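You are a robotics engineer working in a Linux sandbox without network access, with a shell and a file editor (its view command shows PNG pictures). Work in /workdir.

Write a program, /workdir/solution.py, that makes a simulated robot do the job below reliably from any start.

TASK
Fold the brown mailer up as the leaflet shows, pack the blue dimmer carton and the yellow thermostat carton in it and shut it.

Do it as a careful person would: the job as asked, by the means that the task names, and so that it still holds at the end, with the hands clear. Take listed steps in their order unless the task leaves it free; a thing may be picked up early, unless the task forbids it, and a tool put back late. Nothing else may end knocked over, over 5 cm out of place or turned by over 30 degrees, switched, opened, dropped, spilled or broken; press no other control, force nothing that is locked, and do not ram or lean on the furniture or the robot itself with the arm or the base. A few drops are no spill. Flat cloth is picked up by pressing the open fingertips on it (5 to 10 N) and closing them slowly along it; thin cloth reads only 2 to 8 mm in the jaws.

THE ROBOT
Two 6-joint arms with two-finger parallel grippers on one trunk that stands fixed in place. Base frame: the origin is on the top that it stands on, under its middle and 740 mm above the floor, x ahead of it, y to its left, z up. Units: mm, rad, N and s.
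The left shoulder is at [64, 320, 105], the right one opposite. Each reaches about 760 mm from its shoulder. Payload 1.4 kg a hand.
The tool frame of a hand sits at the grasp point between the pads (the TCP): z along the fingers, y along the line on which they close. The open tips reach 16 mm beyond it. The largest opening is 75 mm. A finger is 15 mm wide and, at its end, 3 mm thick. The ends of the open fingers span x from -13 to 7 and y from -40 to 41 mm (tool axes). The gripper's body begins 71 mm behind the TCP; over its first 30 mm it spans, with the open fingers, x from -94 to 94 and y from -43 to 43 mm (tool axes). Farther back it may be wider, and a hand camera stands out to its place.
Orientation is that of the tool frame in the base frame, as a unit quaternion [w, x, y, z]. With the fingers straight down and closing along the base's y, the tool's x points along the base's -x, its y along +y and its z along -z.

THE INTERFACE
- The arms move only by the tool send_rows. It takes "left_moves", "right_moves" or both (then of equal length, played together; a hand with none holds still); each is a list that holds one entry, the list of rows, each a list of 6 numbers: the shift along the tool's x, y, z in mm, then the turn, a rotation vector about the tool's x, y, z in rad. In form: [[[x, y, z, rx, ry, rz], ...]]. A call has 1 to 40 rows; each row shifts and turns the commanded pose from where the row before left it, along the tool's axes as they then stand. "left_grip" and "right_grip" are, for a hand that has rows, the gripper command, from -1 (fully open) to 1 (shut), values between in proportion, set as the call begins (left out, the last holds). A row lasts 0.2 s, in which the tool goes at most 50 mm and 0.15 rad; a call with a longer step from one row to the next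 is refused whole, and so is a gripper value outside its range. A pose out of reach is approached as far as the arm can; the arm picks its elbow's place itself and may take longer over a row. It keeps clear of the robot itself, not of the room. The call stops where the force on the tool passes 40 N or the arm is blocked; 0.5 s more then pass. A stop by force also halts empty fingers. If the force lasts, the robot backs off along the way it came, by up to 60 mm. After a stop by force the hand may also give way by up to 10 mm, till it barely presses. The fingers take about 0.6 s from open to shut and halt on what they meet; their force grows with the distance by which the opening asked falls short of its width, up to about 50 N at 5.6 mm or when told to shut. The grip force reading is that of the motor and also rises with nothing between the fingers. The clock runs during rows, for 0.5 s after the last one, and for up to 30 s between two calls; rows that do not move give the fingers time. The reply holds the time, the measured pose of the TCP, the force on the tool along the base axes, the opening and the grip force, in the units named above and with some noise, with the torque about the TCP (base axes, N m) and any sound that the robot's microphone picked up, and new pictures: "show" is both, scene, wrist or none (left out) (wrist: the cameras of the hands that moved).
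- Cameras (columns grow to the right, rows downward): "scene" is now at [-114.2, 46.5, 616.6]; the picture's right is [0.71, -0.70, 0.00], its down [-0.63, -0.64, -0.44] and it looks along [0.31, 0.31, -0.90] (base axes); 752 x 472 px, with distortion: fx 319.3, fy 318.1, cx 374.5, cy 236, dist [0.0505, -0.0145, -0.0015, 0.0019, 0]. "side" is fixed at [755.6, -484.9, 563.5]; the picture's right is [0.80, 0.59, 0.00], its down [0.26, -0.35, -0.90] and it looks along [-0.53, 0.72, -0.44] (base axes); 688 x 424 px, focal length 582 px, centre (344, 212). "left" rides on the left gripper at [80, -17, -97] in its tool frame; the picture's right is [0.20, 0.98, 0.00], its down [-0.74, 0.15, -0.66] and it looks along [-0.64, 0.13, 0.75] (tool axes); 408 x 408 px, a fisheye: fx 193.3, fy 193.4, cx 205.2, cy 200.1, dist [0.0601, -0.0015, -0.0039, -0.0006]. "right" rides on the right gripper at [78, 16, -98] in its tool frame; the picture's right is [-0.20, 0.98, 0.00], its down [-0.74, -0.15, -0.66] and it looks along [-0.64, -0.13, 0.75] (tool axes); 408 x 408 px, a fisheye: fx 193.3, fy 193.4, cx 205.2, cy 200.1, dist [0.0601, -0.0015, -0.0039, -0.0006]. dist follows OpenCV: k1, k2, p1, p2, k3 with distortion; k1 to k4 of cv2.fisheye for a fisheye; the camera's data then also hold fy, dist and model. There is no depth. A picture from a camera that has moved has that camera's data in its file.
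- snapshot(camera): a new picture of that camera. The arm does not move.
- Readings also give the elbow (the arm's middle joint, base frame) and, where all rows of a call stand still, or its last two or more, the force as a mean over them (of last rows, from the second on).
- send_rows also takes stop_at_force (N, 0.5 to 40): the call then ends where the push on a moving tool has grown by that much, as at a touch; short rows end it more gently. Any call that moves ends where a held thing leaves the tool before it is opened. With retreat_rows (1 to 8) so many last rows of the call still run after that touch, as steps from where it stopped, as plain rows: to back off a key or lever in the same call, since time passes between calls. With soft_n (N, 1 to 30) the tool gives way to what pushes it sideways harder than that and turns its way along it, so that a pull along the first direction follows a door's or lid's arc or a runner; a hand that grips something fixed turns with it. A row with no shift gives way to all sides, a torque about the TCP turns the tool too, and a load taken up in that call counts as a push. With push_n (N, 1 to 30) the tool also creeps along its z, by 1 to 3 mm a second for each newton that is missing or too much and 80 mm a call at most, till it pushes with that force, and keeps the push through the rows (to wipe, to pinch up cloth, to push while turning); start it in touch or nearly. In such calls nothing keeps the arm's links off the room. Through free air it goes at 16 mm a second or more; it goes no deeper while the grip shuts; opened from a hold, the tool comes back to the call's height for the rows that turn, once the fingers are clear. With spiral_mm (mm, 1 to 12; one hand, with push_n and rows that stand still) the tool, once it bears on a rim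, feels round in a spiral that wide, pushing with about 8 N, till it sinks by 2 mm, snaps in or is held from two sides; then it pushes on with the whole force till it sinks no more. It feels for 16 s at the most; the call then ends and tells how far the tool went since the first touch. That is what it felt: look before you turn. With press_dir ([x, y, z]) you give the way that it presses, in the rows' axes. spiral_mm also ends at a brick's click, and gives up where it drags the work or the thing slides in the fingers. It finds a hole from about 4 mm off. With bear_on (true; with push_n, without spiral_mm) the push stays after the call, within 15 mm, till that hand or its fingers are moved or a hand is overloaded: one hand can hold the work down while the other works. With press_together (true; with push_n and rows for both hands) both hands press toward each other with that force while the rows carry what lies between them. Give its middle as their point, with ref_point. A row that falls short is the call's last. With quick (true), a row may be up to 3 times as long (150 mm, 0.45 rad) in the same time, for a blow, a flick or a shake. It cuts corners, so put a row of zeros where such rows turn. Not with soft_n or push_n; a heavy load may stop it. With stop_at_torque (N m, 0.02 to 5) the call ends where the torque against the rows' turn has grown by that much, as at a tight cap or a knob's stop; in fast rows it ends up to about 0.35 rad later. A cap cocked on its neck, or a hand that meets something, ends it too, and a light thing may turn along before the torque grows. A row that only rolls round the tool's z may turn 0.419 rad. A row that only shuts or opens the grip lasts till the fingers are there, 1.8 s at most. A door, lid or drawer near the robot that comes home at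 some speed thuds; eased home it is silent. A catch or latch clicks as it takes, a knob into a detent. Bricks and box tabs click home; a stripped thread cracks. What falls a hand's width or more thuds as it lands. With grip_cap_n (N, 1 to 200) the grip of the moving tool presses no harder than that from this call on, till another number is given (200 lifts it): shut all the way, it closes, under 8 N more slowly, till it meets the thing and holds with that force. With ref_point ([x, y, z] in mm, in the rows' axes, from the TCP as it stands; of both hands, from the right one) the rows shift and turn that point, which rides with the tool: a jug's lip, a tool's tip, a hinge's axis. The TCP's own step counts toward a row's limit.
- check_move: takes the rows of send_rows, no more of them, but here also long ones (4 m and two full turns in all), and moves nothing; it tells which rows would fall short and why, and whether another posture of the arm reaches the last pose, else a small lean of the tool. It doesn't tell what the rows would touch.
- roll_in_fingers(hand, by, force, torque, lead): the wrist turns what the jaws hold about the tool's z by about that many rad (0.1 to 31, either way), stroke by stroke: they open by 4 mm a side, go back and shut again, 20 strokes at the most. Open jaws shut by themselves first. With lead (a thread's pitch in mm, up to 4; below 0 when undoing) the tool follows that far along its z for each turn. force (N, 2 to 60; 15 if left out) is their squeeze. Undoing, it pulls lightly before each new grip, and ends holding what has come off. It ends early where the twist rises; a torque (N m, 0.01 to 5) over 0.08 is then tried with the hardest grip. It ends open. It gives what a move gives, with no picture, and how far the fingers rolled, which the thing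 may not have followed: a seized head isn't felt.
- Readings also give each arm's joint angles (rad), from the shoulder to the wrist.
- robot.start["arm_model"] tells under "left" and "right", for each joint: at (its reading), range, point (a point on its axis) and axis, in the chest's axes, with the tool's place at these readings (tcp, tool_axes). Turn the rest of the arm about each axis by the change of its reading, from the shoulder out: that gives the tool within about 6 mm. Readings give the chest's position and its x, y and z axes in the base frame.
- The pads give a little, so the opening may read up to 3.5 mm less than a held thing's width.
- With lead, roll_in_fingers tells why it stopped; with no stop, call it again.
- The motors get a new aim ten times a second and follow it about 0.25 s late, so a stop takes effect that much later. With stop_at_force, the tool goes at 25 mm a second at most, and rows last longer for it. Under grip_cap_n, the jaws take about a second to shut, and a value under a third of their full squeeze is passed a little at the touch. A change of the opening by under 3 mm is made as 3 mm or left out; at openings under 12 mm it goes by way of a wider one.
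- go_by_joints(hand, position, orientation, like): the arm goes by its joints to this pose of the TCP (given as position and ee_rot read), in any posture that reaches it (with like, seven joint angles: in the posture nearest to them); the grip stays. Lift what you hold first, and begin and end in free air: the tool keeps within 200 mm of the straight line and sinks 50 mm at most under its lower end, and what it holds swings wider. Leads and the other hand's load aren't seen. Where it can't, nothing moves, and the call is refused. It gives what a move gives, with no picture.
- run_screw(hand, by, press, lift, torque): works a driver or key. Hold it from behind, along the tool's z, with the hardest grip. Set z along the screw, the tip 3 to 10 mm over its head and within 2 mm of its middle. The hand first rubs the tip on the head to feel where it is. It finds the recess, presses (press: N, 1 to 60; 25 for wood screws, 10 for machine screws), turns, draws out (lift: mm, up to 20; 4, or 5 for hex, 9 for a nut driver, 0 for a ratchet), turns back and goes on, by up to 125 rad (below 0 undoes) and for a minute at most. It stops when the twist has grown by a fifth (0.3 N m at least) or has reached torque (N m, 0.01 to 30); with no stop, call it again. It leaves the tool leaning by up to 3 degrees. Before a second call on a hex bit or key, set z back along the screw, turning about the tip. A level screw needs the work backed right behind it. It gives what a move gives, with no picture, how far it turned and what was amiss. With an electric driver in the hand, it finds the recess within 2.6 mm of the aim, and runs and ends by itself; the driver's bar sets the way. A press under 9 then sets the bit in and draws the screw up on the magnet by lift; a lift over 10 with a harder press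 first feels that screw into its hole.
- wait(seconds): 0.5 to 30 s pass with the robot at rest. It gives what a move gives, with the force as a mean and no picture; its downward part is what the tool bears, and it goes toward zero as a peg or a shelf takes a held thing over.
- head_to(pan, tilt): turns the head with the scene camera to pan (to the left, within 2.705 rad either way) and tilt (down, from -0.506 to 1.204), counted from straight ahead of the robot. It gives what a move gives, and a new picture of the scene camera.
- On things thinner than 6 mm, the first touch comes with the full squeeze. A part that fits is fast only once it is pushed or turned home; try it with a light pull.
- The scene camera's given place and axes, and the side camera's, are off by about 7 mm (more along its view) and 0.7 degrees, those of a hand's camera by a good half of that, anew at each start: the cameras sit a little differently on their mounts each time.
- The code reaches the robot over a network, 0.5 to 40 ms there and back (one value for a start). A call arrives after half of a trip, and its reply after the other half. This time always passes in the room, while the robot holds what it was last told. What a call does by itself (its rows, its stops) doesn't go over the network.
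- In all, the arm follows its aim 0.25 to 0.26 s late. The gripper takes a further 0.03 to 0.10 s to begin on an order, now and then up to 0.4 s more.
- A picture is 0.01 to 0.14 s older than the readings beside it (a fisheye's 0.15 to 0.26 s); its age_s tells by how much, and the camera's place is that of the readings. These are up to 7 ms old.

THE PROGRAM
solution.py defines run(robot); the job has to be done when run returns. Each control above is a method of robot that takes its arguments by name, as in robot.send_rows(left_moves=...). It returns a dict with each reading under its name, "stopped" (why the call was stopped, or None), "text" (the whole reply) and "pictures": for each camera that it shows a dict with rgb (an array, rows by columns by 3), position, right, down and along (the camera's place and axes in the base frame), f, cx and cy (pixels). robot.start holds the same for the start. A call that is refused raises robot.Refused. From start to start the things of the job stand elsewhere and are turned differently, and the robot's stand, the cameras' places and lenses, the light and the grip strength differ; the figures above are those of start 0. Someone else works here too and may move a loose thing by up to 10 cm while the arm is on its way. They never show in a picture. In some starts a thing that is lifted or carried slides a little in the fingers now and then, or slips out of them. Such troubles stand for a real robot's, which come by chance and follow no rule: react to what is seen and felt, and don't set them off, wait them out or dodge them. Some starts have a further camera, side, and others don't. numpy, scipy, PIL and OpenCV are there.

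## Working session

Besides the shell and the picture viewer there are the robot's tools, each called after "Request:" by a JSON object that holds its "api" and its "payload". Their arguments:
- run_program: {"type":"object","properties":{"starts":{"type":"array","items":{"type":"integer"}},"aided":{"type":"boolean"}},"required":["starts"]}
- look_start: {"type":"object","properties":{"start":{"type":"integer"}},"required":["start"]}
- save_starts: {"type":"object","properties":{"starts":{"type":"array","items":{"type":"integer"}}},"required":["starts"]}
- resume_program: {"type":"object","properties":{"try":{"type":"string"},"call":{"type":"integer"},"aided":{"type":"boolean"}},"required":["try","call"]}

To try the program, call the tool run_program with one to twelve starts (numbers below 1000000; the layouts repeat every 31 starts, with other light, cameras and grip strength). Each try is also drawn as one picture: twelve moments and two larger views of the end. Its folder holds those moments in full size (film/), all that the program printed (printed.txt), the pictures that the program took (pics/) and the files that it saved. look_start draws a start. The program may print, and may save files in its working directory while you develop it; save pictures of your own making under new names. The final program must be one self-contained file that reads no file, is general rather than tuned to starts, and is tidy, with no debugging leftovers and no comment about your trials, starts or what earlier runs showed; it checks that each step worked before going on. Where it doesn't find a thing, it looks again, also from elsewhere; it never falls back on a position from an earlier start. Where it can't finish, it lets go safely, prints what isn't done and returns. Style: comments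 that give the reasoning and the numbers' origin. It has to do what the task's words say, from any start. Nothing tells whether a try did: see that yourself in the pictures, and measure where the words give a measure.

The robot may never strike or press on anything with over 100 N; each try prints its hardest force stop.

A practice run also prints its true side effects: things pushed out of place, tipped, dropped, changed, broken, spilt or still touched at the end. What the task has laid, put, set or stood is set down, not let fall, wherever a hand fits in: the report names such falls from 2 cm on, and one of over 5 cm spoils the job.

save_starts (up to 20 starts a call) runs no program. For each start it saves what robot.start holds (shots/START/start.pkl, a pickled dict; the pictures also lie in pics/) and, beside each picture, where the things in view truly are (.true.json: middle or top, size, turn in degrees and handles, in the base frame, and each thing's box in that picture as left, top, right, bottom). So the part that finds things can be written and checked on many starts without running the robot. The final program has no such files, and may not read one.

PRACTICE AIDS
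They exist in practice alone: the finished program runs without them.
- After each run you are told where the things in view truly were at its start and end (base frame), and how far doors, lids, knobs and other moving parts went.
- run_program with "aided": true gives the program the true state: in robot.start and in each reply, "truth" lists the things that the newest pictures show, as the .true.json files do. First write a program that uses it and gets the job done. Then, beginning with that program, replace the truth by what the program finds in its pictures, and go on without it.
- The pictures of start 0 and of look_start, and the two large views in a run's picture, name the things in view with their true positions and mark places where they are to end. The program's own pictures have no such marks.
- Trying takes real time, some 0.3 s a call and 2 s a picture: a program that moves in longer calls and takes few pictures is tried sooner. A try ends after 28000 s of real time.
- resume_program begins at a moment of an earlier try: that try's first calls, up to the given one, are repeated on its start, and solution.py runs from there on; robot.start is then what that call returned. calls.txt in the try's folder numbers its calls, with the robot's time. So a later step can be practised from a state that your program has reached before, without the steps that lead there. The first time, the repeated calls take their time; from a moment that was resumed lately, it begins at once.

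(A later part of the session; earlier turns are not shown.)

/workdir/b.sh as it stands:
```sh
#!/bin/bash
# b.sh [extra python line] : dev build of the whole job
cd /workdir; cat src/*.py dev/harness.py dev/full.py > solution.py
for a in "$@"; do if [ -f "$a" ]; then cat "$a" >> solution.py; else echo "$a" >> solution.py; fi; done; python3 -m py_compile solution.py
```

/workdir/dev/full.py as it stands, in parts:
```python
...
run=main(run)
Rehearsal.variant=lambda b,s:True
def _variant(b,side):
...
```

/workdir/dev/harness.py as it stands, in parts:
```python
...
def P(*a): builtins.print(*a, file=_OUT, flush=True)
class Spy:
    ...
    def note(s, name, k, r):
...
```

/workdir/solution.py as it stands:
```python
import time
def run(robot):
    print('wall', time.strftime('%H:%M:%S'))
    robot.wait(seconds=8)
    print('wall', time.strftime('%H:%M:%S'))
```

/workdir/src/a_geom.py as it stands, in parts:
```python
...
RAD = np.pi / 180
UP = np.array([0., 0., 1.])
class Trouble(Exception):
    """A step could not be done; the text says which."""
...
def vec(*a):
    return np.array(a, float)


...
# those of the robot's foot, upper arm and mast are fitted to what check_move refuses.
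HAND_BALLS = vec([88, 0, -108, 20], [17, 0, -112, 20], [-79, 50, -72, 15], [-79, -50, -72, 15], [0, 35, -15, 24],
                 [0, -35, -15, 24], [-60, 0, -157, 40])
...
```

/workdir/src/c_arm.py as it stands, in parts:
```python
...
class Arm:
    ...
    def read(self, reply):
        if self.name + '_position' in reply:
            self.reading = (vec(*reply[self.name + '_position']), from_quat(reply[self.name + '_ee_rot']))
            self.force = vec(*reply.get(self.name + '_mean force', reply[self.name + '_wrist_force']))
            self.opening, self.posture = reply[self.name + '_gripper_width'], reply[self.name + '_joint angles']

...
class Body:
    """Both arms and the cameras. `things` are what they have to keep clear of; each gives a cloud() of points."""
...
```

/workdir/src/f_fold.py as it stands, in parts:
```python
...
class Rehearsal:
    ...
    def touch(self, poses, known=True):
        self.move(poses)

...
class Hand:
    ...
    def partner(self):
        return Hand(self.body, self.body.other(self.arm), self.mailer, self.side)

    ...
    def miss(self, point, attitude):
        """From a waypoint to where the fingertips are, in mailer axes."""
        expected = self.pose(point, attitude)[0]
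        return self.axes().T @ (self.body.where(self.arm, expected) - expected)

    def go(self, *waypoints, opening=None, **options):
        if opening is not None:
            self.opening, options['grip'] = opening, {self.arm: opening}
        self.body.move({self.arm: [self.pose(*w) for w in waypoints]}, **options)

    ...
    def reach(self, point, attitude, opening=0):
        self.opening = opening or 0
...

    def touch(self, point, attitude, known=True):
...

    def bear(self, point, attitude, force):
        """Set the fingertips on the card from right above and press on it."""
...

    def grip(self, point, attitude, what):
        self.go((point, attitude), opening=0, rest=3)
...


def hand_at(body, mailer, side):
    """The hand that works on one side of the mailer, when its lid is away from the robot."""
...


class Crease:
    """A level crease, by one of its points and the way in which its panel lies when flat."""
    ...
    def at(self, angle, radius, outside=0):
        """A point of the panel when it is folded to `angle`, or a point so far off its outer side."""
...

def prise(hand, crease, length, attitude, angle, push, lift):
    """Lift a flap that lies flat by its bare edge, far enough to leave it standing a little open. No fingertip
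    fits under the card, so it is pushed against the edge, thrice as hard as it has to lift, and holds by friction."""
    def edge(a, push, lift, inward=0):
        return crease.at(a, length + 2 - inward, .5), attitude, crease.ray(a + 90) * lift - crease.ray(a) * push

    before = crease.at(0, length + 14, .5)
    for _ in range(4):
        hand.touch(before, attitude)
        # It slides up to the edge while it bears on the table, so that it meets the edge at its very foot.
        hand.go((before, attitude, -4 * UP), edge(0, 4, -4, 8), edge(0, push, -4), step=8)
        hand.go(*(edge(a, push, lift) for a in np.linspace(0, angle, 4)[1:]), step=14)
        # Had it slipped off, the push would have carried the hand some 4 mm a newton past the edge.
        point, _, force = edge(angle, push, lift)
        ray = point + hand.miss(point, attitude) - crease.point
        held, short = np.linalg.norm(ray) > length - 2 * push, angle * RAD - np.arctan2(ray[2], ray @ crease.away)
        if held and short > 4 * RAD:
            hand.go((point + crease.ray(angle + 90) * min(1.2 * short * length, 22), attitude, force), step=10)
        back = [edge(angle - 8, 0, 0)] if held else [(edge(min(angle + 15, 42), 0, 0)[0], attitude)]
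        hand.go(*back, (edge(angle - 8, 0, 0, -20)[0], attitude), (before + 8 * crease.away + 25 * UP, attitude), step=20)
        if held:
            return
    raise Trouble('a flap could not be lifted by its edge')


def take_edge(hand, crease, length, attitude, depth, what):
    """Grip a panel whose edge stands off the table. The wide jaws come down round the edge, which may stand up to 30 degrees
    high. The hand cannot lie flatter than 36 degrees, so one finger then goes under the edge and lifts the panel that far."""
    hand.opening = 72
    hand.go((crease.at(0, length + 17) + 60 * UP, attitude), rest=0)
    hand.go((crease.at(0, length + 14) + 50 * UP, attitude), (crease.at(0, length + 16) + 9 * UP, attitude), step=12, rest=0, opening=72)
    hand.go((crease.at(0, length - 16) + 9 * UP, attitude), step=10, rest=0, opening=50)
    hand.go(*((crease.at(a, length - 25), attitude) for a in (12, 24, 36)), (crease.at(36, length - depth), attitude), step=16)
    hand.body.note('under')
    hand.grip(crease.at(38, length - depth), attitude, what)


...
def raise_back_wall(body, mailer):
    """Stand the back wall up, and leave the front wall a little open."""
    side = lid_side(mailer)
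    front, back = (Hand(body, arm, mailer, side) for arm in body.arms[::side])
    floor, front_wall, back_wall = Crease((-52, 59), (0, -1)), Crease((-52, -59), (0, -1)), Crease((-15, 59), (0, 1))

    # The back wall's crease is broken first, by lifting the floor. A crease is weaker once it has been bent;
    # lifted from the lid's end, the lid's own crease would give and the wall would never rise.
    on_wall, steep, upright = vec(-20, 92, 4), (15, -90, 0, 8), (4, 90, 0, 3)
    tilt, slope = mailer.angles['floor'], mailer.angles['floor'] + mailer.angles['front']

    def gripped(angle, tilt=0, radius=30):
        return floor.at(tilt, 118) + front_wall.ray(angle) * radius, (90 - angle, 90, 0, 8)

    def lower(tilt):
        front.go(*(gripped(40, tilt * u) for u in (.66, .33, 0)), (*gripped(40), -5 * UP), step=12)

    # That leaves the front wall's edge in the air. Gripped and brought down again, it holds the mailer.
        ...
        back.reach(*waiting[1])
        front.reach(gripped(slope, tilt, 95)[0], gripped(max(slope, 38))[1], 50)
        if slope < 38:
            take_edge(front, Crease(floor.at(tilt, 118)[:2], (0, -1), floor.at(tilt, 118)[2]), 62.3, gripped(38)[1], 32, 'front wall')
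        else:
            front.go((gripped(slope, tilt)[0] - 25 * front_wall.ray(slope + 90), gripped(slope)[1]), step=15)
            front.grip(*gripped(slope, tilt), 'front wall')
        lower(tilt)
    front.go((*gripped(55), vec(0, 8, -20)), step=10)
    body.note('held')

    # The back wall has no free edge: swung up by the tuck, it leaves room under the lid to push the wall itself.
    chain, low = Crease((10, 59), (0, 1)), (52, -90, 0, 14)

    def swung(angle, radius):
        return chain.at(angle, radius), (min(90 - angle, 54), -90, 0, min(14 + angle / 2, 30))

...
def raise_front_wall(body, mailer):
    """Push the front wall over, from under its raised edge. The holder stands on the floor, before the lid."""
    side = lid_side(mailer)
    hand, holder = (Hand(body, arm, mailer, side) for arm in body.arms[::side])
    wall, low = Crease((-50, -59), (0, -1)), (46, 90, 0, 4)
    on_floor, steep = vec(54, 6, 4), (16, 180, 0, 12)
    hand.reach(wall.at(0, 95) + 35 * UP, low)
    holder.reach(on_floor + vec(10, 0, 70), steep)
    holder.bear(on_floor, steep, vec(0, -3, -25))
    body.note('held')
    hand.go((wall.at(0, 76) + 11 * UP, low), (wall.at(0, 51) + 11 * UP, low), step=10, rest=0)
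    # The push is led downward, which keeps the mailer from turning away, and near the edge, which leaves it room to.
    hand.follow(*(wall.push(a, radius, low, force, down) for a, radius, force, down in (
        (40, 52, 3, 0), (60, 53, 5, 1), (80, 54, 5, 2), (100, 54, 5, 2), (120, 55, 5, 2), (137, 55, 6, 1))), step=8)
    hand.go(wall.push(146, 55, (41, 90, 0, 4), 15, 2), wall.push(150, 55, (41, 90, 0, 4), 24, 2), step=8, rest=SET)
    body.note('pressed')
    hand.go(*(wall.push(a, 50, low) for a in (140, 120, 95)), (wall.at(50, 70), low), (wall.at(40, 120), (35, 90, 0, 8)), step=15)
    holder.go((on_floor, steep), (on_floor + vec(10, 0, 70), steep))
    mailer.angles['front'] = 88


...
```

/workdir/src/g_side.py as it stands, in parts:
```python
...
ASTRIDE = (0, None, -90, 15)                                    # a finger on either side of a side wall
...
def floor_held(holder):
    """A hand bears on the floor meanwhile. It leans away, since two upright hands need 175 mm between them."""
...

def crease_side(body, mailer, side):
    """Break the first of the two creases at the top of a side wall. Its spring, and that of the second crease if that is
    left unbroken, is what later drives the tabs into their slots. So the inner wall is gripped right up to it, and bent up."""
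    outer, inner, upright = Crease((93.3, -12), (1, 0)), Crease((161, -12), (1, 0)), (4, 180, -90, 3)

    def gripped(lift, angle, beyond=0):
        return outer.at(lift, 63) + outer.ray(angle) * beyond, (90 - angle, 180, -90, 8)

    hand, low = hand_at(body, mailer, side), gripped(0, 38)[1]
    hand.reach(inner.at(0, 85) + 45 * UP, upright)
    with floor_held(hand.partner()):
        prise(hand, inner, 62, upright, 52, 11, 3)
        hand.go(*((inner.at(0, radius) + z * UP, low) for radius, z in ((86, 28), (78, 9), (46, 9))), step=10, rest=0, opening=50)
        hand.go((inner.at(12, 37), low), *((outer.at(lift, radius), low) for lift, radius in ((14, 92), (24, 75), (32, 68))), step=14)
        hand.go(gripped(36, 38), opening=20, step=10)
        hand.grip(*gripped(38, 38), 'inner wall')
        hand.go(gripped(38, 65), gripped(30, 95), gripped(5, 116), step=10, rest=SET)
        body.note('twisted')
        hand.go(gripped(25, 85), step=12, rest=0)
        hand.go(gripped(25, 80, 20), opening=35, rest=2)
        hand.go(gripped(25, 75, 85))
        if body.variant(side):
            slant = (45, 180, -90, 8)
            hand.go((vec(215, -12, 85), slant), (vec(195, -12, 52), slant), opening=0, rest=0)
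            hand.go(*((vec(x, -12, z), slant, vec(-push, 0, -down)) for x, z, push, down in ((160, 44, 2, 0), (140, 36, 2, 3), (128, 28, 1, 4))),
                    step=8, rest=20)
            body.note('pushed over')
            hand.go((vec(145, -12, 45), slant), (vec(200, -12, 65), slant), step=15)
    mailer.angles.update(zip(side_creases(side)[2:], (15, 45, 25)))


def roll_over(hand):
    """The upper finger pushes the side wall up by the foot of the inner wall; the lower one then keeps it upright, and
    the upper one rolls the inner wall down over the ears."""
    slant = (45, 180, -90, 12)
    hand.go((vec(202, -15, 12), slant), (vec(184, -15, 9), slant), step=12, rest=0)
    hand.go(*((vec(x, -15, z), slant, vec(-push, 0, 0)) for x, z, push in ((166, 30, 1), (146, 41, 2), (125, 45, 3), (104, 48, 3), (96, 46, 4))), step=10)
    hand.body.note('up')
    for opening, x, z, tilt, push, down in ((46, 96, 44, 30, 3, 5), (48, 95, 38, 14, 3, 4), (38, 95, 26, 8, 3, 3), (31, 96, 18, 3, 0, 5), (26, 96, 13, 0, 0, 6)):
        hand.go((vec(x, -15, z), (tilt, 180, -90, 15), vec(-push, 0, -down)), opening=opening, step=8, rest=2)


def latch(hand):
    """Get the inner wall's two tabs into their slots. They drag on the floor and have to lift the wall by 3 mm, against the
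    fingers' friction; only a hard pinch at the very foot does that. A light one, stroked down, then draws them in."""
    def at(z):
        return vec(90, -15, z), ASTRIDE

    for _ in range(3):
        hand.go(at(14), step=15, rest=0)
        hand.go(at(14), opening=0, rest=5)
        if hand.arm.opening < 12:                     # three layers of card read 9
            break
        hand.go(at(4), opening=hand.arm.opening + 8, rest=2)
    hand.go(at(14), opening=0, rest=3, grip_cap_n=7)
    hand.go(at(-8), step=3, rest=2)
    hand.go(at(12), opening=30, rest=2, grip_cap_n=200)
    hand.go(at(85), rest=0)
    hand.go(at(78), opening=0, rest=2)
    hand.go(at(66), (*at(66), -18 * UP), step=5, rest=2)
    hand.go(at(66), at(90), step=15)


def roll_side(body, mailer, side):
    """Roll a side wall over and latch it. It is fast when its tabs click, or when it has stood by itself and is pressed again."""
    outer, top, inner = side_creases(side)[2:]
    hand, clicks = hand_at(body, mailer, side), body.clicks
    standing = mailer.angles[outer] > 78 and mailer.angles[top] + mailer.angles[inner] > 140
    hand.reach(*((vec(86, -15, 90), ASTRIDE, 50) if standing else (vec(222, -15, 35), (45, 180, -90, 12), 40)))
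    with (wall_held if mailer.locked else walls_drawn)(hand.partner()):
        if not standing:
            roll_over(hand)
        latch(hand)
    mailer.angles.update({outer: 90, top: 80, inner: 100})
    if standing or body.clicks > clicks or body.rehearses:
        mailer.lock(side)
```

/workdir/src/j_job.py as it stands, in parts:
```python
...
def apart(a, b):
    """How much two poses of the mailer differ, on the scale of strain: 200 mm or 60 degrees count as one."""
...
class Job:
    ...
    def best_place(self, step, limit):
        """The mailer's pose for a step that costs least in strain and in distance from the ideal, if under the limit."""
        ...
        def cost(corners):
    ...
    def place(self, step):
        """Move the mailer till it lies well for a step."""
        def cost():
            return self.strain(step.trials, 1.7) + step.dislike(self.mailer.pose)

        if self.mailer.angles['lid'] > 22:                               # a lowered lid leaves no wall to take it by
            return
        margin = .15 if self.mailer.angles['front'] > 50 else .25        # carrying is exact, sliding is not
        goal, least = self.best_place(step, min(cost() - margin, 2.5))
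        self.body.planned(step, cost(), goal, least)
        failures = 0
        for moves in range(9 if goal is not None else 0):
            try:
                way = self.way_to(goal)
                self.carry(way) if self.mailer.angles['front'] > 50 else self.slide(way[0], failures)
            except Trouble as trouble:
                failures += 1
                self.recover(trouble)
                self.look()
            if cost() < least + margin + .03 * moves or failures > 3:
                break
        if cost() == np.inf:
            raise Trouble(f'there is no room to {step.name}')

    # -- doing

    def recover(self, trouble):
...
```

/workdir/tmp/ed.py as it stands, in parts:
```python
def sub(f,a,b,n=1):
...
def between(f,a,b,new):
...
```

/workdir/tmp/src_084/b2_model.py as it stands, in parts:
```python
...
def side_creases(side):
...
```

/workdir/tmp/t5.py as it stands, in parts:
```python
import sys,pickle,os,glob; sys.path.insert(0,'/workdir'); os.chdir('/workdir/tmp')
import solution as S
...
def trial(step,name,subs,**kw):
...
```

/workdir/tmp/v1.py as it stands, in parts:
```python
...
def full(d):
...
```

```bash
cd /workdir; cp -r src tmp/src_088; cat tmp/ed.py; python3 - <<'E'
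import sys; sys.path.insert(0,'/workdir/tmp')
from ed import *
between('g_side.py','def crease_side(','def latch(','''def crease_side(body, mailer, side):
    """Break the first of the two creases at the top of a side wall. Its spring, and that of the second crease if that is
    left unbroken, is what later drives the tabs into their slots. So the inner wall is gripped right up to it, and bent up."""
    outer, inner, upright = Crease((93.3, -12), (1, 0)), Crease((161, -12), (1, 0)), (4, 180, -90, 3)

    def gripped(lift, angle, beyond=0):
        return outer.at(lift, 63) + outer.ray(angle) * beyond, (90 - angle, 180, -90, 8)

    hand, slant = hand_at(body, mailer, side), (45, 180, -90, 8)
    hand.reach(inner.at(0, 85) + 45 * UP, upright)
    with floor_held(hand.partner()):
        if sum(mailer.angles[name] for name in side_creases(side)[2:]) < 12:
            prise(hand, inner, 62, 52, [(upright, 0, 11)] * 3)
        # A first grip straightens the flap, so that the fingers can slide in along it. Lifted this far, the outer wall
        # stays open enough for a finger to get under it later.
        take_edge(hand, inner, 62, gripped(0, 38)[1], 31, 'inner wall')
        hand.go(gripped(20, 38, 35), gripped(38, 42, 35), gripped(52, 52, 35), step=14)
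        hand.go(gripped(48, 48, 33), opening=14, rest=2)
        hand.go(gripped(46, 46, -5), step=10)
        hand.grip(*gripped(46, 46, -4), 'inner wall')
        body.note('deep')
        hand.go(gripped(40, 65), gripped(30, 95), (*gripped(5, 116), -5 * UP), step=10, rest=12)
        body.note('twisted')
        hand.go(gripped(25, 85), step=12, rest=0)
        hand.go(gripped(25, 80, 20), opening=35, rest=2)
        hand.go(gripped(25, 75, 85))
        # The ears keep the hand from twisting farther; a push does the rest.
        hand.go((vec(215, -12, 85), slant), (vec(195, -12, 54), slant), opening=0, rest=0)
        hand.go(*((vec(x, -12, z), slant, vec(-push, 0, -down)) for x, z, push, down in ((160, 48, 2, 0), (140, 40, 2, 2), (128, 31, 1, 3))),
                step=8, rest=20)
        body.note('pushed over')
        hand.go((vec(145, -12, 48), slant), (vec(200, -12, 68), slant), step=15)
    mailer.angles.update(zip(side_creases(side)[2:], (15, 65, 25)))


def raise_outer_wall(hand):
    """Push the outer wall up from below; it falls back half way. Pushed higher up while it lies low, its top crease would give."""
    outer, low = Crease((93.3, -15), (1, 0)), (50, 180, -90, 8)
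    hand.go((outer.at(0, 92) + 14 * UP, low), (outer.at(0, 80), low, -1 * UP), (outer.at(0, 54), low, vec(-1, 0, -1)), step=10, rest=0, opening=0)
    hand.go(*(outer.push(a, 52, low, 4) for a in (30, 50, 70, 85)), step=10, rest=8)
    hand.body.note('outer up')
    hand.go(outer.push(60, 52, low), (outer.at(25, 85), low), step=15, rest=0)


def roll_over(hand):
    """One finger keeps the outer wall upright, and the other rolls the inner wall down over the ears. That finger
    stays within 20 mm of the wall's top at first: there the first of the two creases bears much the greater moment."""
    slant = (45, 180, -90, 12)
    hand.go((vec(172, -15, 26), slant), opening=40, rest=2)
    hand.go(*((vec(x, -15, z), slant, vec(-push, 0, 0)) for x, z, push in ((146, 36, 2), (125, 41, 3), (104, 44, 3), (96, 44, 4))), step=10)
    hand.body.note('up')
    if hand.miss(vec(96, -15, 44), slant)[2] > 15:
        raise Trouble('the fingers have slipped on to the side wall')
    for opening, x, z, tilt, push, down in ((34, 96, 47, 45, 4, 7), (30, 96, 45, 33, 3, 9), (30, 96, 42, 22, 3, 8), (48, 95, 38, 14, 3, 2),
                                            (38, 95, 26, 8, 3, 3), (31, 96, 18, 3, 0, 5), (26, 96, 13, 0, 0, 6)):
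        waypoint = vec(x, -15, z), (tilt, 180, -90, 15)
        hand.go((*waypoint, vec(-push, 0, -down)), opening=opening, step=8, rest=2)
        if hand.miss(*waypoint)[2] > 28:
            raise Trouble('the inner wall does not go down')


''')
sub('g_side.py','''    hand.reach(*((vec(86, -15, 90), ASTRIDE, 50) if standing else (vec(222, -15, 35), (45, 180, -90, 12), 40)))
    with (wall_held if mailer.locked else walls_drawn)(hand.partner()):
        if not standing:
            roll_over(hand)
''','''    hand.reach(*((vec(86, -15, 90), ASTRIDE, 50) if standing else (vec(210, -15, 35), (48, 180, -90, 10))))
    with (wall_held if mailer.locked else walls_drawn)(hand.partner()):
        if not standing:
            raise_outer_wall(hand)
            roll_over(hand)
''')
between('f_fold.py','def prise(','def take_edge(','''def prise(hand, crease, length, angle, ways):
    """Lift a flap that lies flat by its bare edge, far enough to leave it standing a little open. No fingertip fits under
    the card, so it is pushed against the edge, over thrice as hard as it has to lift, and holds by friction.
    The ways (attitude, opening, push) are tried in turn."""
    def edge(a, push, lift, inward=0):
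        return crease.at(a, length + 2 - inward, .5), attitude, crease.ray(a + 90) * lift - crease.ray(a) * push

    before = crease.at(0, length + 14, .5)
    for attitude, opening, push in ways:
        if opening != hand.opening:
            hand.opening = opening
            hand.go((before + 25 * UP, attitude), opening=opening, rest=2)
        hand.touch(before, attitude)
        # It slides up to the edge while it bears on the table, so that it meets the edge at its very foot.
        hand.go((before, attitude, -4 * UP), edge(0, 4, -4, 8), edge(0, push, -4), step=8)
        hand.go(*(edge(a, push, 3) for a in np.linspace(0, angle, 4)[1:]), step=14)
        # Had it slipped off, the push would have carried the hand some 4 mm a newton past the edge.
        point, _, force = edge(angle, push, 3)
        ray = point + hand.miss(point, attitude) - crease.point
        held, short = np.linalg.norm(ray) > length - 2 * push, angle * RAD - np.arctan2(ray[2], ray @ crease.away)
        hand.body.note(f'prised {opening} {held}')
        if held and short > 4 * RAD:
            hand.go((point + crease.ray(angle + 90) * min(1.2 * short * length, 22), attitude, force), step=10)
        back = [edge(angle - 8, 0, 0)] if held else [(edge(min(angle + 15, 42), 0, 0)[0], attitude)]
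        hand.go(*back, (edge(angle - 8, 0, 0, -20)[0], attitude), (before + 8 * crease.away + 25 * UP, attitude), step=20)
        if held:
            return
    raise Trouble('a flap could not be lifted by its edge')


''')
between('f_fold.py',"    tilt, slope = mailer.angles['floor']","    front.go((*gripped(55), vec(0, 8, -20)), step=10)",'''    unbroken = mailer.angles['back'] < 28                             # else an earlier try has got farther
    tilt = mailer.angles['back' if unbroken else 'floor']
    slope = tilt + mailer.angles['front']

    def gripped(angle, tilt=0, radius=30):
        return floor.at(tilt, 118) + front_wall.ray(angle) * radius, (90 - angle, 90, 0, 8)

    waiting = [(vec(0, 220, 150), (25, -90, 0, 15)), (vec(0, 310, 110), (40, -90, 0, 20))]
    back.reach(*((on_wall + 45 * UP, steep) if unbroken else waiting[1]))
    front.reach(*((floor.at(0, 210) + 45 * UP, upright) if slope < 12 else (gripped(slope, tilt, 95)[0], gripped(max(slope, 38))[1], 50)))
    if unbroken:
        back.bear(on_wall, steep, vec(0, -5, -26))
    if unbroken and slope < 12:
        ways = [(upright, 0, 11), ((9, 90, 0, 3), 56, 11), ((9, 90, 0, 3), 0, 13)]
        prise(front, floor, 180.3, 39, ways[body.variant():])
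    # That leaves the front wall's edge in the air. Gripped and brought down again, it holds the mailer.
    if slope >= 38:
        front.go((gripped(slope, tilt)[0] - 25 * front_wall.ray(slope + 90), gripped(slope)[1]), step=15)
        front.grip(*gripped(slope, tilt), 'front wall')
    elif unbroken:
        take_edge(front, floor, 180.3, gripped(38)[1], 32, 'front wall')
    else:
        take_edge(front, Crease(floor.at(tilt, 118)[:2], (0, -1), floor.at(tilt, 118)[2]), 62.3, gripped(38)[1], 32, 'front wall')
    tilts = (38, 25, 12) if unbroken else (tilt * .66, tilt * .33)
    front.go(*(gripped(40, tilt) for tilt in (*tilts, 0)), (*gripped(40), -5 * UP), step=12)
    if unbroken:
        back.go((on_wall, steep), (on_wall + 60 * UP, steep), *waiting)
''')
sub('f_fold.py',"wall, low = Crease((-50, -59), (0, -1)), (46, 90, 0, 4)\n    on_floor, steep = vec(54, 6, 4), (16, 180, 0, 12)","wall, low = Crease((-54, -59), (0, -1)), (46, 90, 0, 4)\n    on_floor, steep = vec(61, 6, 4), (18, 180, 0, 18)")
sub('a_geom.py','[88, 0, -108, 20]','[88, 0, -108, 28]')
sub('j_job.py','''            if cost() < least + margin + .03 * moves or failures > 3:
                break
''','''            if cost() < least + margin + .03 * moves or failures > 3:
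                break
            if apart(self.mailer.pose, goal) < .1:                       # it is there, but its flaps stand otherwise than was thought
                goal, least = self.best_place(step, min(cost() - margin, 2.5))
                if goal is None:
                    break
''')
s=open('dev/full.py').read()
s=s[:s.index('Rehearsal.variant')]+'''Rehearsal.variant=lambda b:0
def _variant(b):
    v=int(abs(b.robot.start['right_position'][2])*10)%2; P('   variant','AB'[v]); return v
Body.variant=_variant
'''
open('dev/full.py','w').write(s)
E
./b.sh; cat tmp/dry.py; cat tmp/t5.py
```

```text
def sub(f,a,b,n=1):
    f='/workdir/src/'+f.removesuffix('.py')+'.py'; s=open(f).read(); assert a in s,(f,a); open(f,'w').write(s.replace(a,b,n))
def between(f,a,b,new):
    f='/workdir/src/'+f.removesuffix('.py')+'.py'; s=open(f).read(); i=s.index(a); j=s.index(b,i) if b else len(s); open(f,'w').write(s[:i]+new+s[j:])
# dry run of the whole job against an ideal robot with mocked vision. dry.py START...
import sys,pickle,json,os,io,numpy as np,time
sys.path.insert(0,'/workdir'); os.makedirs('/workdir/tmp/dry',exist_ok=True); os.chdir('/workdir/tmp/dry')
import solution as S
from scipy.spatial.transform import Rotation as Rot
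class Fake:
    class Refused(Exception): pass
    def __init__(s,st):
        s.start=pickle.load(open(f'../../shots/{st}/start.pkl','rb')); s.T={t['name']:t for t in json.load(open(f'../../shots/{st}/pics/000_scene.true.json'))['things']}
        s.cur=dict(s.start); s.cur['stopped']=None; s.cur['text']=''
    def send_rows(s,**k):
        for h in('left','right'):
            if h+'_moves' in k:
                p=np.array(s.cur[h+'_position'],float);R=S.from_quat(s.cur[h+'_ee_rot']); assert len(k[h+'_moves'][0])<=40; n=len(k[h+'_moves'][0])
                if h+'_grip' in k: s.cur[h+'_gripper_width']=37.5*(1-k[h+'_grip'])
                for r in k[h+'_moves'][0]:
                    assert np.linalg.norm(r[:3])<=50 and np.linalg.norm(r[3:])<=.15,r
                    p=p+R@r[:3];R=R@S.rot(r[3:])
                q=Rot.from_matrix(R).as_quat(); s.cur[h+'_position']=list(p); s.cur[h+'_ee_rot']=[q[3],*q[:3]]
        s.cur['t']+=.2*n+.5
        return dict(s.cur,heard='click')
    def __getattr__(s,n): return lambda **k:dict(s.cur)
class Sg:
    def doubt(s,m): return 0,1
S.see_mailer=lambda v,g,o:(g[0].copy(),Sg()); S.follow_mailer=lambda v,m,o:(m.copy(),Sg())
def enter(s,pose,view,shots):
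    s.poses.append(pose); s.looks+=[(a,) for a,v in shots.items() for _ in v]; return pose
S.Survey.enter=enter; S.Body.seen=S.Body.surveyed=S.Body.carton_seen=lambda *a:None
_l=S.Arm.loaded
S.Body.holds=lambda *a,**k:True
_mv=S.Body.move
_st=S.stroke
def stroke(b,m,paths):
    _st(b,m,paths)
    if not b.rehearses: S.P('   stroke from',(m.pose*[1,1,1/S.RAD]).round())
S.stroke=stroke
_c=S.carry
def carry(b,m,**k):
    _c(b,m,**k)
    if not b.rehearses: S.P('   carry to',(m.pose*[1,1,1/S.RAD]).round(),k['arm'].name,k['side'],k['x'])
S.carry=carry
S.Body.where=lambda b,a,e:e
_View=S.View
def head_view(b,pan=0):
    if not hasattr(b,'v0'): b.v0=_View(b.robot.start['pictures']['scene'],b.balls())
    return b.v0
S.Body.head_view=head_view; S.Body.hand_view=lambda b,a:None
_suf=S.Rehearsal.suffer
def suffer(s,x):
    if x>s.strain:
        f=sys._getframe(1); l=f.f_locals; g=f.f_back
        while g.f_code.co_name in('go','reach','travel','touch','follow','bear','grip','together'): g=g.f_back
        S.WHY=(round(float(x),2),f.f_code.co_name,open(S.__file__).read().split('\n')[f.f_lineno-1].strip()[12:34] if os.environ.get('W') else '',l['arm'].name if 'arm' in l else '',g.f_code.co_name,g.f_lineno,str(l['pose'][0].round()) if 'pose' in l else '')
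    _suf(s,x)
if os.environ.get('W'):
    S.Rehearsal.suffer=suffer; _pl=S.Body.planned
    def planned(b,step,cost,goal,least):
        c=b.robot.job.strain(step.trials,9,goal); _pl(b,step,cost,goal,least)
        if c>.3: S.P('      why',S.WHY)
        if goal is not None:
            c=b.robot.job.strain(step.trials,9,step.places[0])
            if c>.3: S.P('      ideal',S.WHY)
    S.Body.planned=planned
_mar=S.cv2.minAreaRect
def one(st):
    F=Fake(st); S._OUT=io.StringIO(); S.pickle=type('p',(),{'dump':staticmethod(lambda *a:None)}); S.open=lambda *a:None
    def find(c,view,area,room,m):
        if c.pose is None: t=F.T[c.name]; c.pose=S.vec(*t['centre'][:2],(t['yaw']+90)*S.RAD); c.foot=8
        return True
    S.Carton.find=find
    S.cv2.minAreaRect=(lambda p:_mar(np.vstack([p,np.float32([[200,p[:,1].max()-1280]])]))) if F.start['head pan, tilt'][0]>.3 and st not in(2,22,15) else _mar
    S.run(F); return f'######## {st}\n'+S._OUT.getvalue()
if __name__=='__main__':
    from multiprocessing import Pool
    with Pool(2) as p:
        for t in p.imap(one,[int(a) for a in sys.argv[1:]]):
            L=[l for l in t.split('\n') if l and (os.environ.get('V') or not (l.startswith('==') and l.endswith('#1')) and not ('plan' in l and '->' not in l and float(l.split('here ')[1].split()[0])<.5))]
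            print('\n'.join(L),flush=True)
import sys,pickle,os,glob; sys.path.insert(0,'/workdir'); os.chdir('/workdir/tmp')
import solution as S
from solution import *
import builtins,inspect; print=builtins.print
st=pickle.load(open('../shots/0/start.pkl','rb'))
class B:
    arms=[Arm(n,st) for n in('left','right')]
    def other(s,a): return s.arms[1-s.arms.index(a)]
class R(Rehearsal):
    def move(s,paths,grip=(),**_):
        s.openings.update(grip); paths={a:p if isinstance(p,list) else [p] for a,p in paths.items()}
        for poses in zip(*paths.values()):
            for a,pose in zip(paths,poses):
                q,lean=a.nearest(pose); s.lean=max(s.lean,lean/RAD); s.places[a]=arm_balls(q,a.shoulder,s.openings.get(a) or 0); s.own=min(s.own,body_gap(q,a.shoulder))
            if len(s.places)==2: s.gap=min(s.gap,gap_between(*s.places.values()))
def states(step):
    for d in sorted(glob.glob('../runs/088_*')):
        for f in sorted(glob.glob(d+'/state*.pkl'),key=lambda f:int(f.split('state')[-1][:-4])):
            z=pickle.load(open(f,'rb'))
            if z['step'].startswith(step): yield d.split('start')[-1],z; break
def trial(step,name,subs,**kw):
    src=inspect.getsource(getattr(S,name))
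    for a,b in subs: assert a in src,a; src=src.replace(a,b)
    g=dict(vars(S)); exec(src,g); out=[]
    for s,z in states(step):
        b=B()
        for a,(o,_,_) in zip(b.arms,z['arms']): a.offset=o
        m=Mailer(z['m']['pose']); vars(m).update(pickle.loads(pickle.dumps(z['m']))); r=R(b,None,None,9); r.lean=0; r.gap=r.own=999
        g[name](r,m,**({'side':1 if 'right' in z['step'] else -1} if kw else {})); out.append(f'{s}:{r.gap:.0f}/{r.own:.0f}/{r.lean:.0f}')
    print(subs and [b for a,b in subs],'\n    ',' '.join(out))
exec(sys.stdin.read())
```

```bash
cd /workdir; python3 - <<'E'
import sys; sys.path.insert(0,'/workdir/tmp')
from ed import *
sub('f_fold.py','''            hand.opening = opening
            hand.go((before + 25''','''            hand.go((before + 25''')
sub('f_fold.py',"(edge(angle - 8, 0, 0, -20)[0], attitude), (before + 8 * crease.away + 25 * UP, attitude), step=20)","(edge(angle - 8, 0, 0, -20 - opening / 2)[0], attitude), (before + (8 + opening / 2) * crease.away + 25 * UP, attitude),\n                step=20)")
E
./b.sh; export OMP_NUM_THREADS=1 OPENBLAS_NUM_THREADS=1; python3 tmp/t5.py <<'E'
trial('raise the front','raise_front_wall',[])
trial('raise the back','raise_back_wall',[])
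trial('raise the back','raise_back_wall',[('body.variant()','1')])
trial('crease the','crease_side',[],side=1)
trial('roll the','roll_side',[],side=1)
trial('fold the','fold_ears',[],side=1)
E
time W=1 python3 tmp/dry.py 0 8 2 22 15 3 11 25 | grep -v "ideal\|^The mailer\|variant\|carry to\|why (0\.[0-5]\|^wall" | uniq -c | cut -c5-150
```

```text
[] 
     0:28/6/6 11:43/38/0 15:29/51/0 22:51/21/0 25:35/6/5 3:42/6/2 4:24/13/0 6:41/18/0 7:34/26/0 8:50/16/0
[] 
     0:82/47/0 11:98/39/2 15:82/6/18 2:77/6/8 22:101/11/17 25:79/47/0 3:98/48/0 4:80/42/0 5:86/30/0 6:96/45/1 7:83/43/0 8:97/46/0
['1'] 
     0:34/47/0 11:53/39/2 15:38/6/18 2:32/6/8 22:60/11/17 25:33/47/0 3:50/48/0 4:34/42/0 5:43/30/0 6:49/45/1 7:37/43/0 8:50/46/0
[] 
     0:4/12/0 11:22/24/0 15:-3/8/0 22:28/36/0 25:4/4/6 3:41/77/0 4:18/98/0 7:3/11/0 8:32/45/0
[] 
     0:-4/5/8 11:15/20/0 15:4/5/0 22:23/82/0 25:-2/5/8 3:30/38/0 4:11/48/0 7:-2/6/2 8:25/37/0
[] 
     0:55/6/8 11:66/9/0 15:41/6/4 22:43/6/1 25:55/5/2 3:62/46/0 4:62/53/0 7:54/6/8 8:69/6/8
  1 ######## 0
  1    plan raise the back wall: here inf -> [255.  55. -16.] 0.59 cpu3
  1    stroke from [185. 162.  80.]
  1    stroke from [244. 125.  53.]
  1    stroke from [306.  87.  21.]
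  1    stroke from [259.  57. -13.]
  1    plan raise the back wall: here 0.59 cpu9
  1    plan fold the left ears in: here inf -> [280. -20. -90.] 0.38 cpu10
  1    plan fold the right ears in: here inf -> [280.  40. -80.] 0.54 cpu12
  1    plan crease the left side wall: here inf -> [280.   0. -90.] 0.37 cpu13
  1    plan roll the left side wall over: here 0.73 -> [280. -40. -90.] 0.41 cpu15
  1    plan roll the right side wall over: here 0.74 -> [280.  40. -90.] 0.42 cpu16
  1    plan pack the blue dimmer carton: here 1.58 -> [235. -20. -90.] 0.47 cpu17
  1    plan fold the wings and the tuck: here inf -> [250.  20. -80.] 0.97 cpu25
  1       why (0.77, 'move', '1 - (self.gaps(balls[:', 'right', 'tuck_in', 1901, '[202. -32. 121.]')
  1    plan lower the lid: here 0.97 -> [220.  40. -90.] 0.51 cpu26
  1 ## The mailer is folded, packed and shut.
  1 calls 425 t 970.0999999999995 cpu 28 03:07:26
  1 ######## 8
  1    plan raise the back wall: here inf -> [285.  15. -16.] 0.30 cpu2
  1    stroke from [216. 145.  95.]
  1    stroke from [264.  60.  33.]
  1    plan fold the left ears in: here inf -> [310.   0. -90.] 0.34 cpu6
  1    plan fold the right ears in: here 0.70 -> [325.   0. -90.] 0.38 cpu7
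  1    plan pack the blue dimmer carton: here 0.90 -> [295.   0. -90.] 0.30 cpu11
  1    plan fold the wings and the tuck: here 0.50 cpu13
  1 ## The mailer is folded, packed and shut.
  1 calls 375 t 864.1 cpu 14 03:07:12
  1 ######## 2
  1    plan raise the back wall: here inf -> [195.  35. -16.] 0.86 cpu20
  1       why (0.62, 'lay', '.75 - np.linalg.norm(c', '', 'strain', 2086, '')
  1    stroke from [139.  -7. 263.]
  1    stroke from [ 84.  -7. 263.]
  1    stroke from [140.  12. 309.]
  1    plan raise the back wall: here 0.99 cpu26
  1       why (0.72, 'lay', '.75 - np.linalg.norm(c', '', 'strain', 2086, '')
  1    plan raise the front wall: here 0.86 -> [195.  95. -16.] 0.60 cpu27
  1    stroke from [190.  33. 341.]
  1    plan fold the right ears in: here inf -> [ 295.    0. -100.] 0.38 cpu28
  1    plan fold the left ears in: here inf -> [310.   0. -90.] 0.34 cpu30
  1 ## The mailer is folded, packed and shut.
  1 calls 382 t 867.4 cpu 23 03:07:34
  1 ######## 22
  1    plan raise the back wall: here inf -> [240.  95.  -6.] 1.65 cpu47
  1       why (1.32, 'move', '1 - (self.gaps(balls[:', 'right', 'raise_back_wall', 1503, '[257. -19. -35.]')
  1    stroke from [163. 119. 256.]
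  1    stroke from [176. 149. 346.]
  1    plan raise the back wall: here 1.73 cpu64
  1       why (1.41, 'move', '1 - (self.gaps(balls[:', 'right', 'raise_back_wall', 1503, '[251. -17. -36.]')
  1    plan raise the front wall: here 0.83 cpu65
  1    plan fold the right ears in: here inf -> [ 340.  180. -110.] 0.93 cpu70
  1    plan fold the left ears in: here inf -> [ 340.  140. -100.] 1.04 cpu79
  1    plan crease the right side wall: here 1.49 -> [355. 140. -90.] 0.69 cpu81
  1    plan crease the left side wall: here 0.68 -> [295.  80. -90.] 0.50 cpu82
  1    plan roll the right side wall over: here 1.60 -> [325.  80. -80.] 0.60 cpu84
  1    plan roll the left side wall over: here 0.75 -> [295.  40. -90.] 0.40 cpu85
  1    plan fold the wings and the tuck: here inf -> [340.  40. -90.] 0.49 cpu88
  1 ## The mailer is folded, packed and shut.
  1 calls 402 t 905.1999999999996 cpu 62 03:08:29
  1 ######## 15
  1    plan raise the back wall: here inf -> [ 240. -115.  186.] 1.76 cpu52
  1       why (1.37, 'move', 'lean / (12 * RAD))', 'right', 'raise_back_wall', 1499, '[ 254. -343.  206.]')
  1    stroke from [ 174. -174.   59.]
  1    stroke from [ 217. -142.  110.]
  1    stroke from [ 233. -120.  153.]
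  1    plan raise the back wall: here 1.91 cpu66
  1       why (1.53, 'move', '1 - (self.gaps(balls[:', 'left', 'raise_back_wall', 1503, '[260.  -2. -38.]')
  1    plan raise the front wall: here 0.74 cpu67
  1    plan fold the left ears in: here inf -> [220. -40. -90.] 0.51 cpu68
  1    plan fold the right ears in: here inf -> [220.  40. -90.] 0.51 cpu70
  1    plan crease the left side wall: here inf -> [ 220. -100.  -90.] 0.61 cpu72
  1    plan crease the right side wall: here inf -> [235.   0. -80.] 0.53 cpu73
  1    plan roll the left side wall over: here inf -> [250. -60. -80.] 0.57 cpu75
  1    plan roll the right side wall over: here 0.75 -> [295. -80. -90.] 0.50 cpu76
  1    plan pack the blue dimmer carton: here 0.50 cpu77
  1    plan pack the yellow thermostat carton: here 0.50 cpu78
  1    plan fold the wings and the tuck: here inf -> [220.   0. -90.] 0.75 cpu82
  1 ## The mailer is folded, packed and shut.
  1 calls 408 t 955.0000000000001 cpu 47 03:08:22
  1 ######## 3
  1    plan raise the back wall: here inf -> [315. -35. 186.] 0.47 cpu87
  1    stroke from [196. -88. 121.]
  1    stroke from [ 252. -143.  121.]
  1    stroke from [289. -78. 157.]
  1    plan fold the left ears in: here inf -> [310. -80. -90.] 0.50 cpu93
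  1    plan fold the right ears in: here inf -> [ 325.    0. -110.] 0.54 cpu94
  1    plan crease the left side wall: here 1.51 -> [340. -80. -90.] 0.53 cpu96
  1    plan crease the right side wall: here 0.53 -> [295.   0. -90.] 0.30 cpu97
  1    plan roll the left side wall over: here inf -> [ 310.  -20. -100.] 0.45 cpu98
  1    plan roll the right side wall over: here inf -> [295.   0. -90.] 0.30 cpu99
  1 ## The mailer is folded, packed and shut.
  1 calls 402 t 910.5999999999998 cpu 19 03:08:41
  1 ######## 11
  1    plan raise the back wall: here inf -> [270.  35. -16.] 0.37 cpu92
  1    stroke from [234. 211.  95.]
  1    stroke from [258. 130.  51.]
  1    plan fold the right ears in: here inf -> [295.  40. -70.] 0.57 cpu97
  1    plan fold the left ears in: here inf -> [295. -40. -90.] 0.40 cpu98
  1    plan crease the right side wall: here 1.23 -> [295.   0. -90.] 0.30 cpu99
  1    plan pack the blue dimmer carton: here 1.41 -> [250.   0. -90.] 0.41 cpu101
  1    plan fold the wings and the tuck: here inf -> [280.  40. -80.] 1.35 cpu112
  1       why (1.16, 'move', '1 - (self.gaps(balls[:', 'right', 'tuck_in', 1901, '[232. -12. 121.]')
  1    plan lower the lid: here 1.35 -> [250.  80. -90.] 0.53 cpu115
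  1 ## The mailer is folded, packed and shut.
  1 calls 397 t 904.9000000000002 cpu 26 03:08:56
  1 ######## 25
  1    plan raise the back wall: here inf -> [270.  35. -16.] 0.36 cpu105
  1    stroke from [222. 164.  89.]
  1    stroke from [256.  81.  30.]
  1    plan fold the left ears in: here inf -> [280. -20. -90.] 0.36 cpu108
  1    plan fold the right ears in: here inf -> [280.  40. -80.] 0.49 cpu109
  1    plan crease the left side wall: here inf -> [295.   0. -90.] 0.33 cpu110
  1    plan pack the blue dimmer carton: here 1.45 -> [250.   0. -90.] 0.44 cpu113
  1 ## the left hand cannot reach [104. 461.  19.]
  1 == 297 t667 pack the blue dimmer carton #2
  1 ## the left hand cannot reach [104. 461.  19.]
  1    plan pack the blue dimmer carton: here 0.84 -> [235. -40. -90.] 0.48 cpu114
  1 == 311 t697 pack the blue dimmer carton #3
  1 ## the left hand cannot reach [104. 461.  19.]
  1    plan pack the blue dimmer carton: here 0.87 -> [235.  40. -90.] 0.50 cpu115
  1 == 325 t727 pack the blue dimmer carton #4
  1 ## the left hand cannot reach [104. 461.  19.]
  1    plan pack the blue dimmer carton: here 0.90 -> [ 250.  -20. -100.] 0.51 cpu115
  1 == 339 t757 pack the blue dimmer carton #5
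  1 ## the left hand cannot reach [104. 461.  19.]
  1 ## could not pack the blue dimmer carton
  1 ## Not done: pack the blue dimmer carton; pack the yellow thermostat carton; fold the wings and the tuck; lower the lid; tuck the lid in; pres
  1 calls 346 t 771.3999999999999 cpu 13 03:08:54
  1 Not done: pack the blue dimmer carton; pack the yellow thermostat carton; fold the wings and the tuck; lower the lid; tuck the lid in; press t
real	1m58.901s
user	3m50.649s
sys	0m1.682s
```

```bash
cd /workdir; export OMP_NUM_THREADS=1 OPENBLAS_NUM_THREADS=1; cat tmp/t4.py; python3 tmp/t4.py 088 | cut -c1-170 | head -60
```

```text
import sys,pickle,os,glob; sys.path.insert(0,'/workdir'); os.chdir('/workdir/tmp')
from solution import *
import builtins; print=builtins.print
st=pickle.load(open('../shots/0/start.pkl','rb')); A={n:Arm(n,st) for n in('left','right')}
def parts(q,shoulder):
    p,R=forward(q,shoulder); balls,out=HAND_BALLS[:,:3]@R.T+p,vec(np.cos(q[0]),np.sin(q[0]),0); pivot=shoulder+20*out; elbow=pivot+264*(np.sin(q[1])*out+np.cos(q[1])*UP)
    rods=((shoulder-105*UP,pivot,58),(pivot,elbow,45),(vec(25,0,0),vec(-181,0,612),50))
    G=np.array([to_segment(balls,a,b)-HAND_BALLS[:,3]-r for a,b,r in rods]); i,j=np.unravel_index(G.argmin(),G.shape); return round(G.min()),int(i),int(j)
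def gap(off):
    for n,a in A.items(): a.offset=off[n]
    B=[a.balls(a.joints(a.command)) for a in A.values()]; D=cdist(B[0][:,:3],B[1][:,:3])-B[0][:,3:]-B[1][:,3]; i,j=np.unravel_index(D.argmin(),D.shape); return round(D.min()),int(i),int(j)
for d in sorted(glob.glob(f'../runs/{sys.argv[1]}_*')):
    L=pickle.load(open(d+'/log.pkl','rb')); best={}
    for e in L[1:]:
        if not e['cmd'] or e['name'] not in('send_rows','go_by_joints'): continue
        for n,a in A.items(): a.read(e['reply']); a.command=e['cmd'][n][0]
        g=gap({n:np.zeros(9) for n in A}); gt=gap({n:e['cmd'][n][1] for n in A})
        bad='meet' in e['reply']['text']; tag=e['tag'][:15]
        if e['name']=='go_by_joints' and prevbad: print('   ',d[-7:],e['n'],tag,'last good: read',g,'true',gt,'own',[parts(a.joints(a.command),a.shoulder) for a in A.values()],prevbad)
        prevbad=bad and e['reply']['text'].split('would meet')[1][:17]
        if not bad and g[0]<25: best[tag]=min(best.get(tag,(99,)),(*g,gt[0]))
    print(d[-7:],' '.join(f'{k}{v}' for k,v in best.items()).replace(', ',','))
    _start0 470 roll the left s last good: read (8, 32, 32) true (14, 32, 32) own [(85, 2, 0), (104, 0, 0)]  the other arm; s
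    _start0 472 roll the left s last good: read (8, 32, 32) true (14, 32, 32) own [(85, 2, 0), (104, 0, 0)]  the other arm; s
_start0 (11,19,32,19) raise the front(2,32,23,2) crease the left(5,32,32,13) roll the left s(-3,32,32,3)
start11 raise the front(15,32,23,7) crease the righ(23,32,32,17) crease the left(16,32,32,16) roll the right (13,32,32,8) roll the left s(16,32,32,19)
start15 (13,23,32,16) raise the front(5,23,32,5) crease the left(-1,32,32,4) crease the righ(7,32,32,14) roll the left s(-5,32,32,-1)
_start2 
start22 raise the front(12,32,23,1) roll the right (22,32,32,16)
    start25 109 raise the front last good: read (1, 32, 23) true (1, 32, 23) own [(0, 2, 0), (153, 2, 0)]  the other arm; s
    start25 111 raise the front last good: read (1, 32, 23) true (1, 32, 23) own [(0, 2, 0), (153, 2, 0)]  the other arm; s
start25 (8,23,10,25) raise the front(-2,32,23,-1) crease the left(6,32,32,12) crease the righ(8,32,32,13) roll the left s(-2,32,32,4)
_start3 raise the front(21,23,32,0) crease the righ(22,32,32,15) roll the right (24,32,32,22)
    _start4 111 raise the front last good: read (-3, 23, 32) true (1, 23, 32) own [(177, 2, 0), (24, 2, 0)]  the other arm; s
    _start4 113 raise the front last good: read (-3, 23, 32) true (1, 23, 32) own [(177, 2, 0), (24, 2, 0)]  the other arm; s
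_start4 raise the front(-3,23,32,1) crease the left(19,32,32,24) crease the righ(19,32,32,20) roll the left s(10,32,32,12)
_start5 (15,35,32,18)
_start6 raise the front(13,23,32,8)
_start7 raise the front(-1,32,23,1) crease the left(5,32,32,15) crease the righ(9,32,32,16) roll the left s(-4,32,32,6)
    _start8 139 fold the left e last good: read (200, 11, 32) true (205, 1, 14) own [(-2, 0, 0), (73, 2, 0)]  the robot's body
    _start8 141 fold the left e last good: read (200, 11, 32) true (205, 1, 14) own [(-2, 0, 0), (73, 2, 0)]  the robot's body
    _start8 157 fold the left e last good: read (200, 11, 32) true (205, 1, 14) own [(-1, 0, 0), (77, 2, 0)]  the robot's body
    _start8 159 fold the left e last good: read (200, 11, 32) true (205, 1, 14) own [(-1, 0, 0), (77, 2, 0)]  the robot's body
_start8 raise the front(17,23,32,1) crease the righ(17,32,32,18) roll the left s(18,32,32,12)
```

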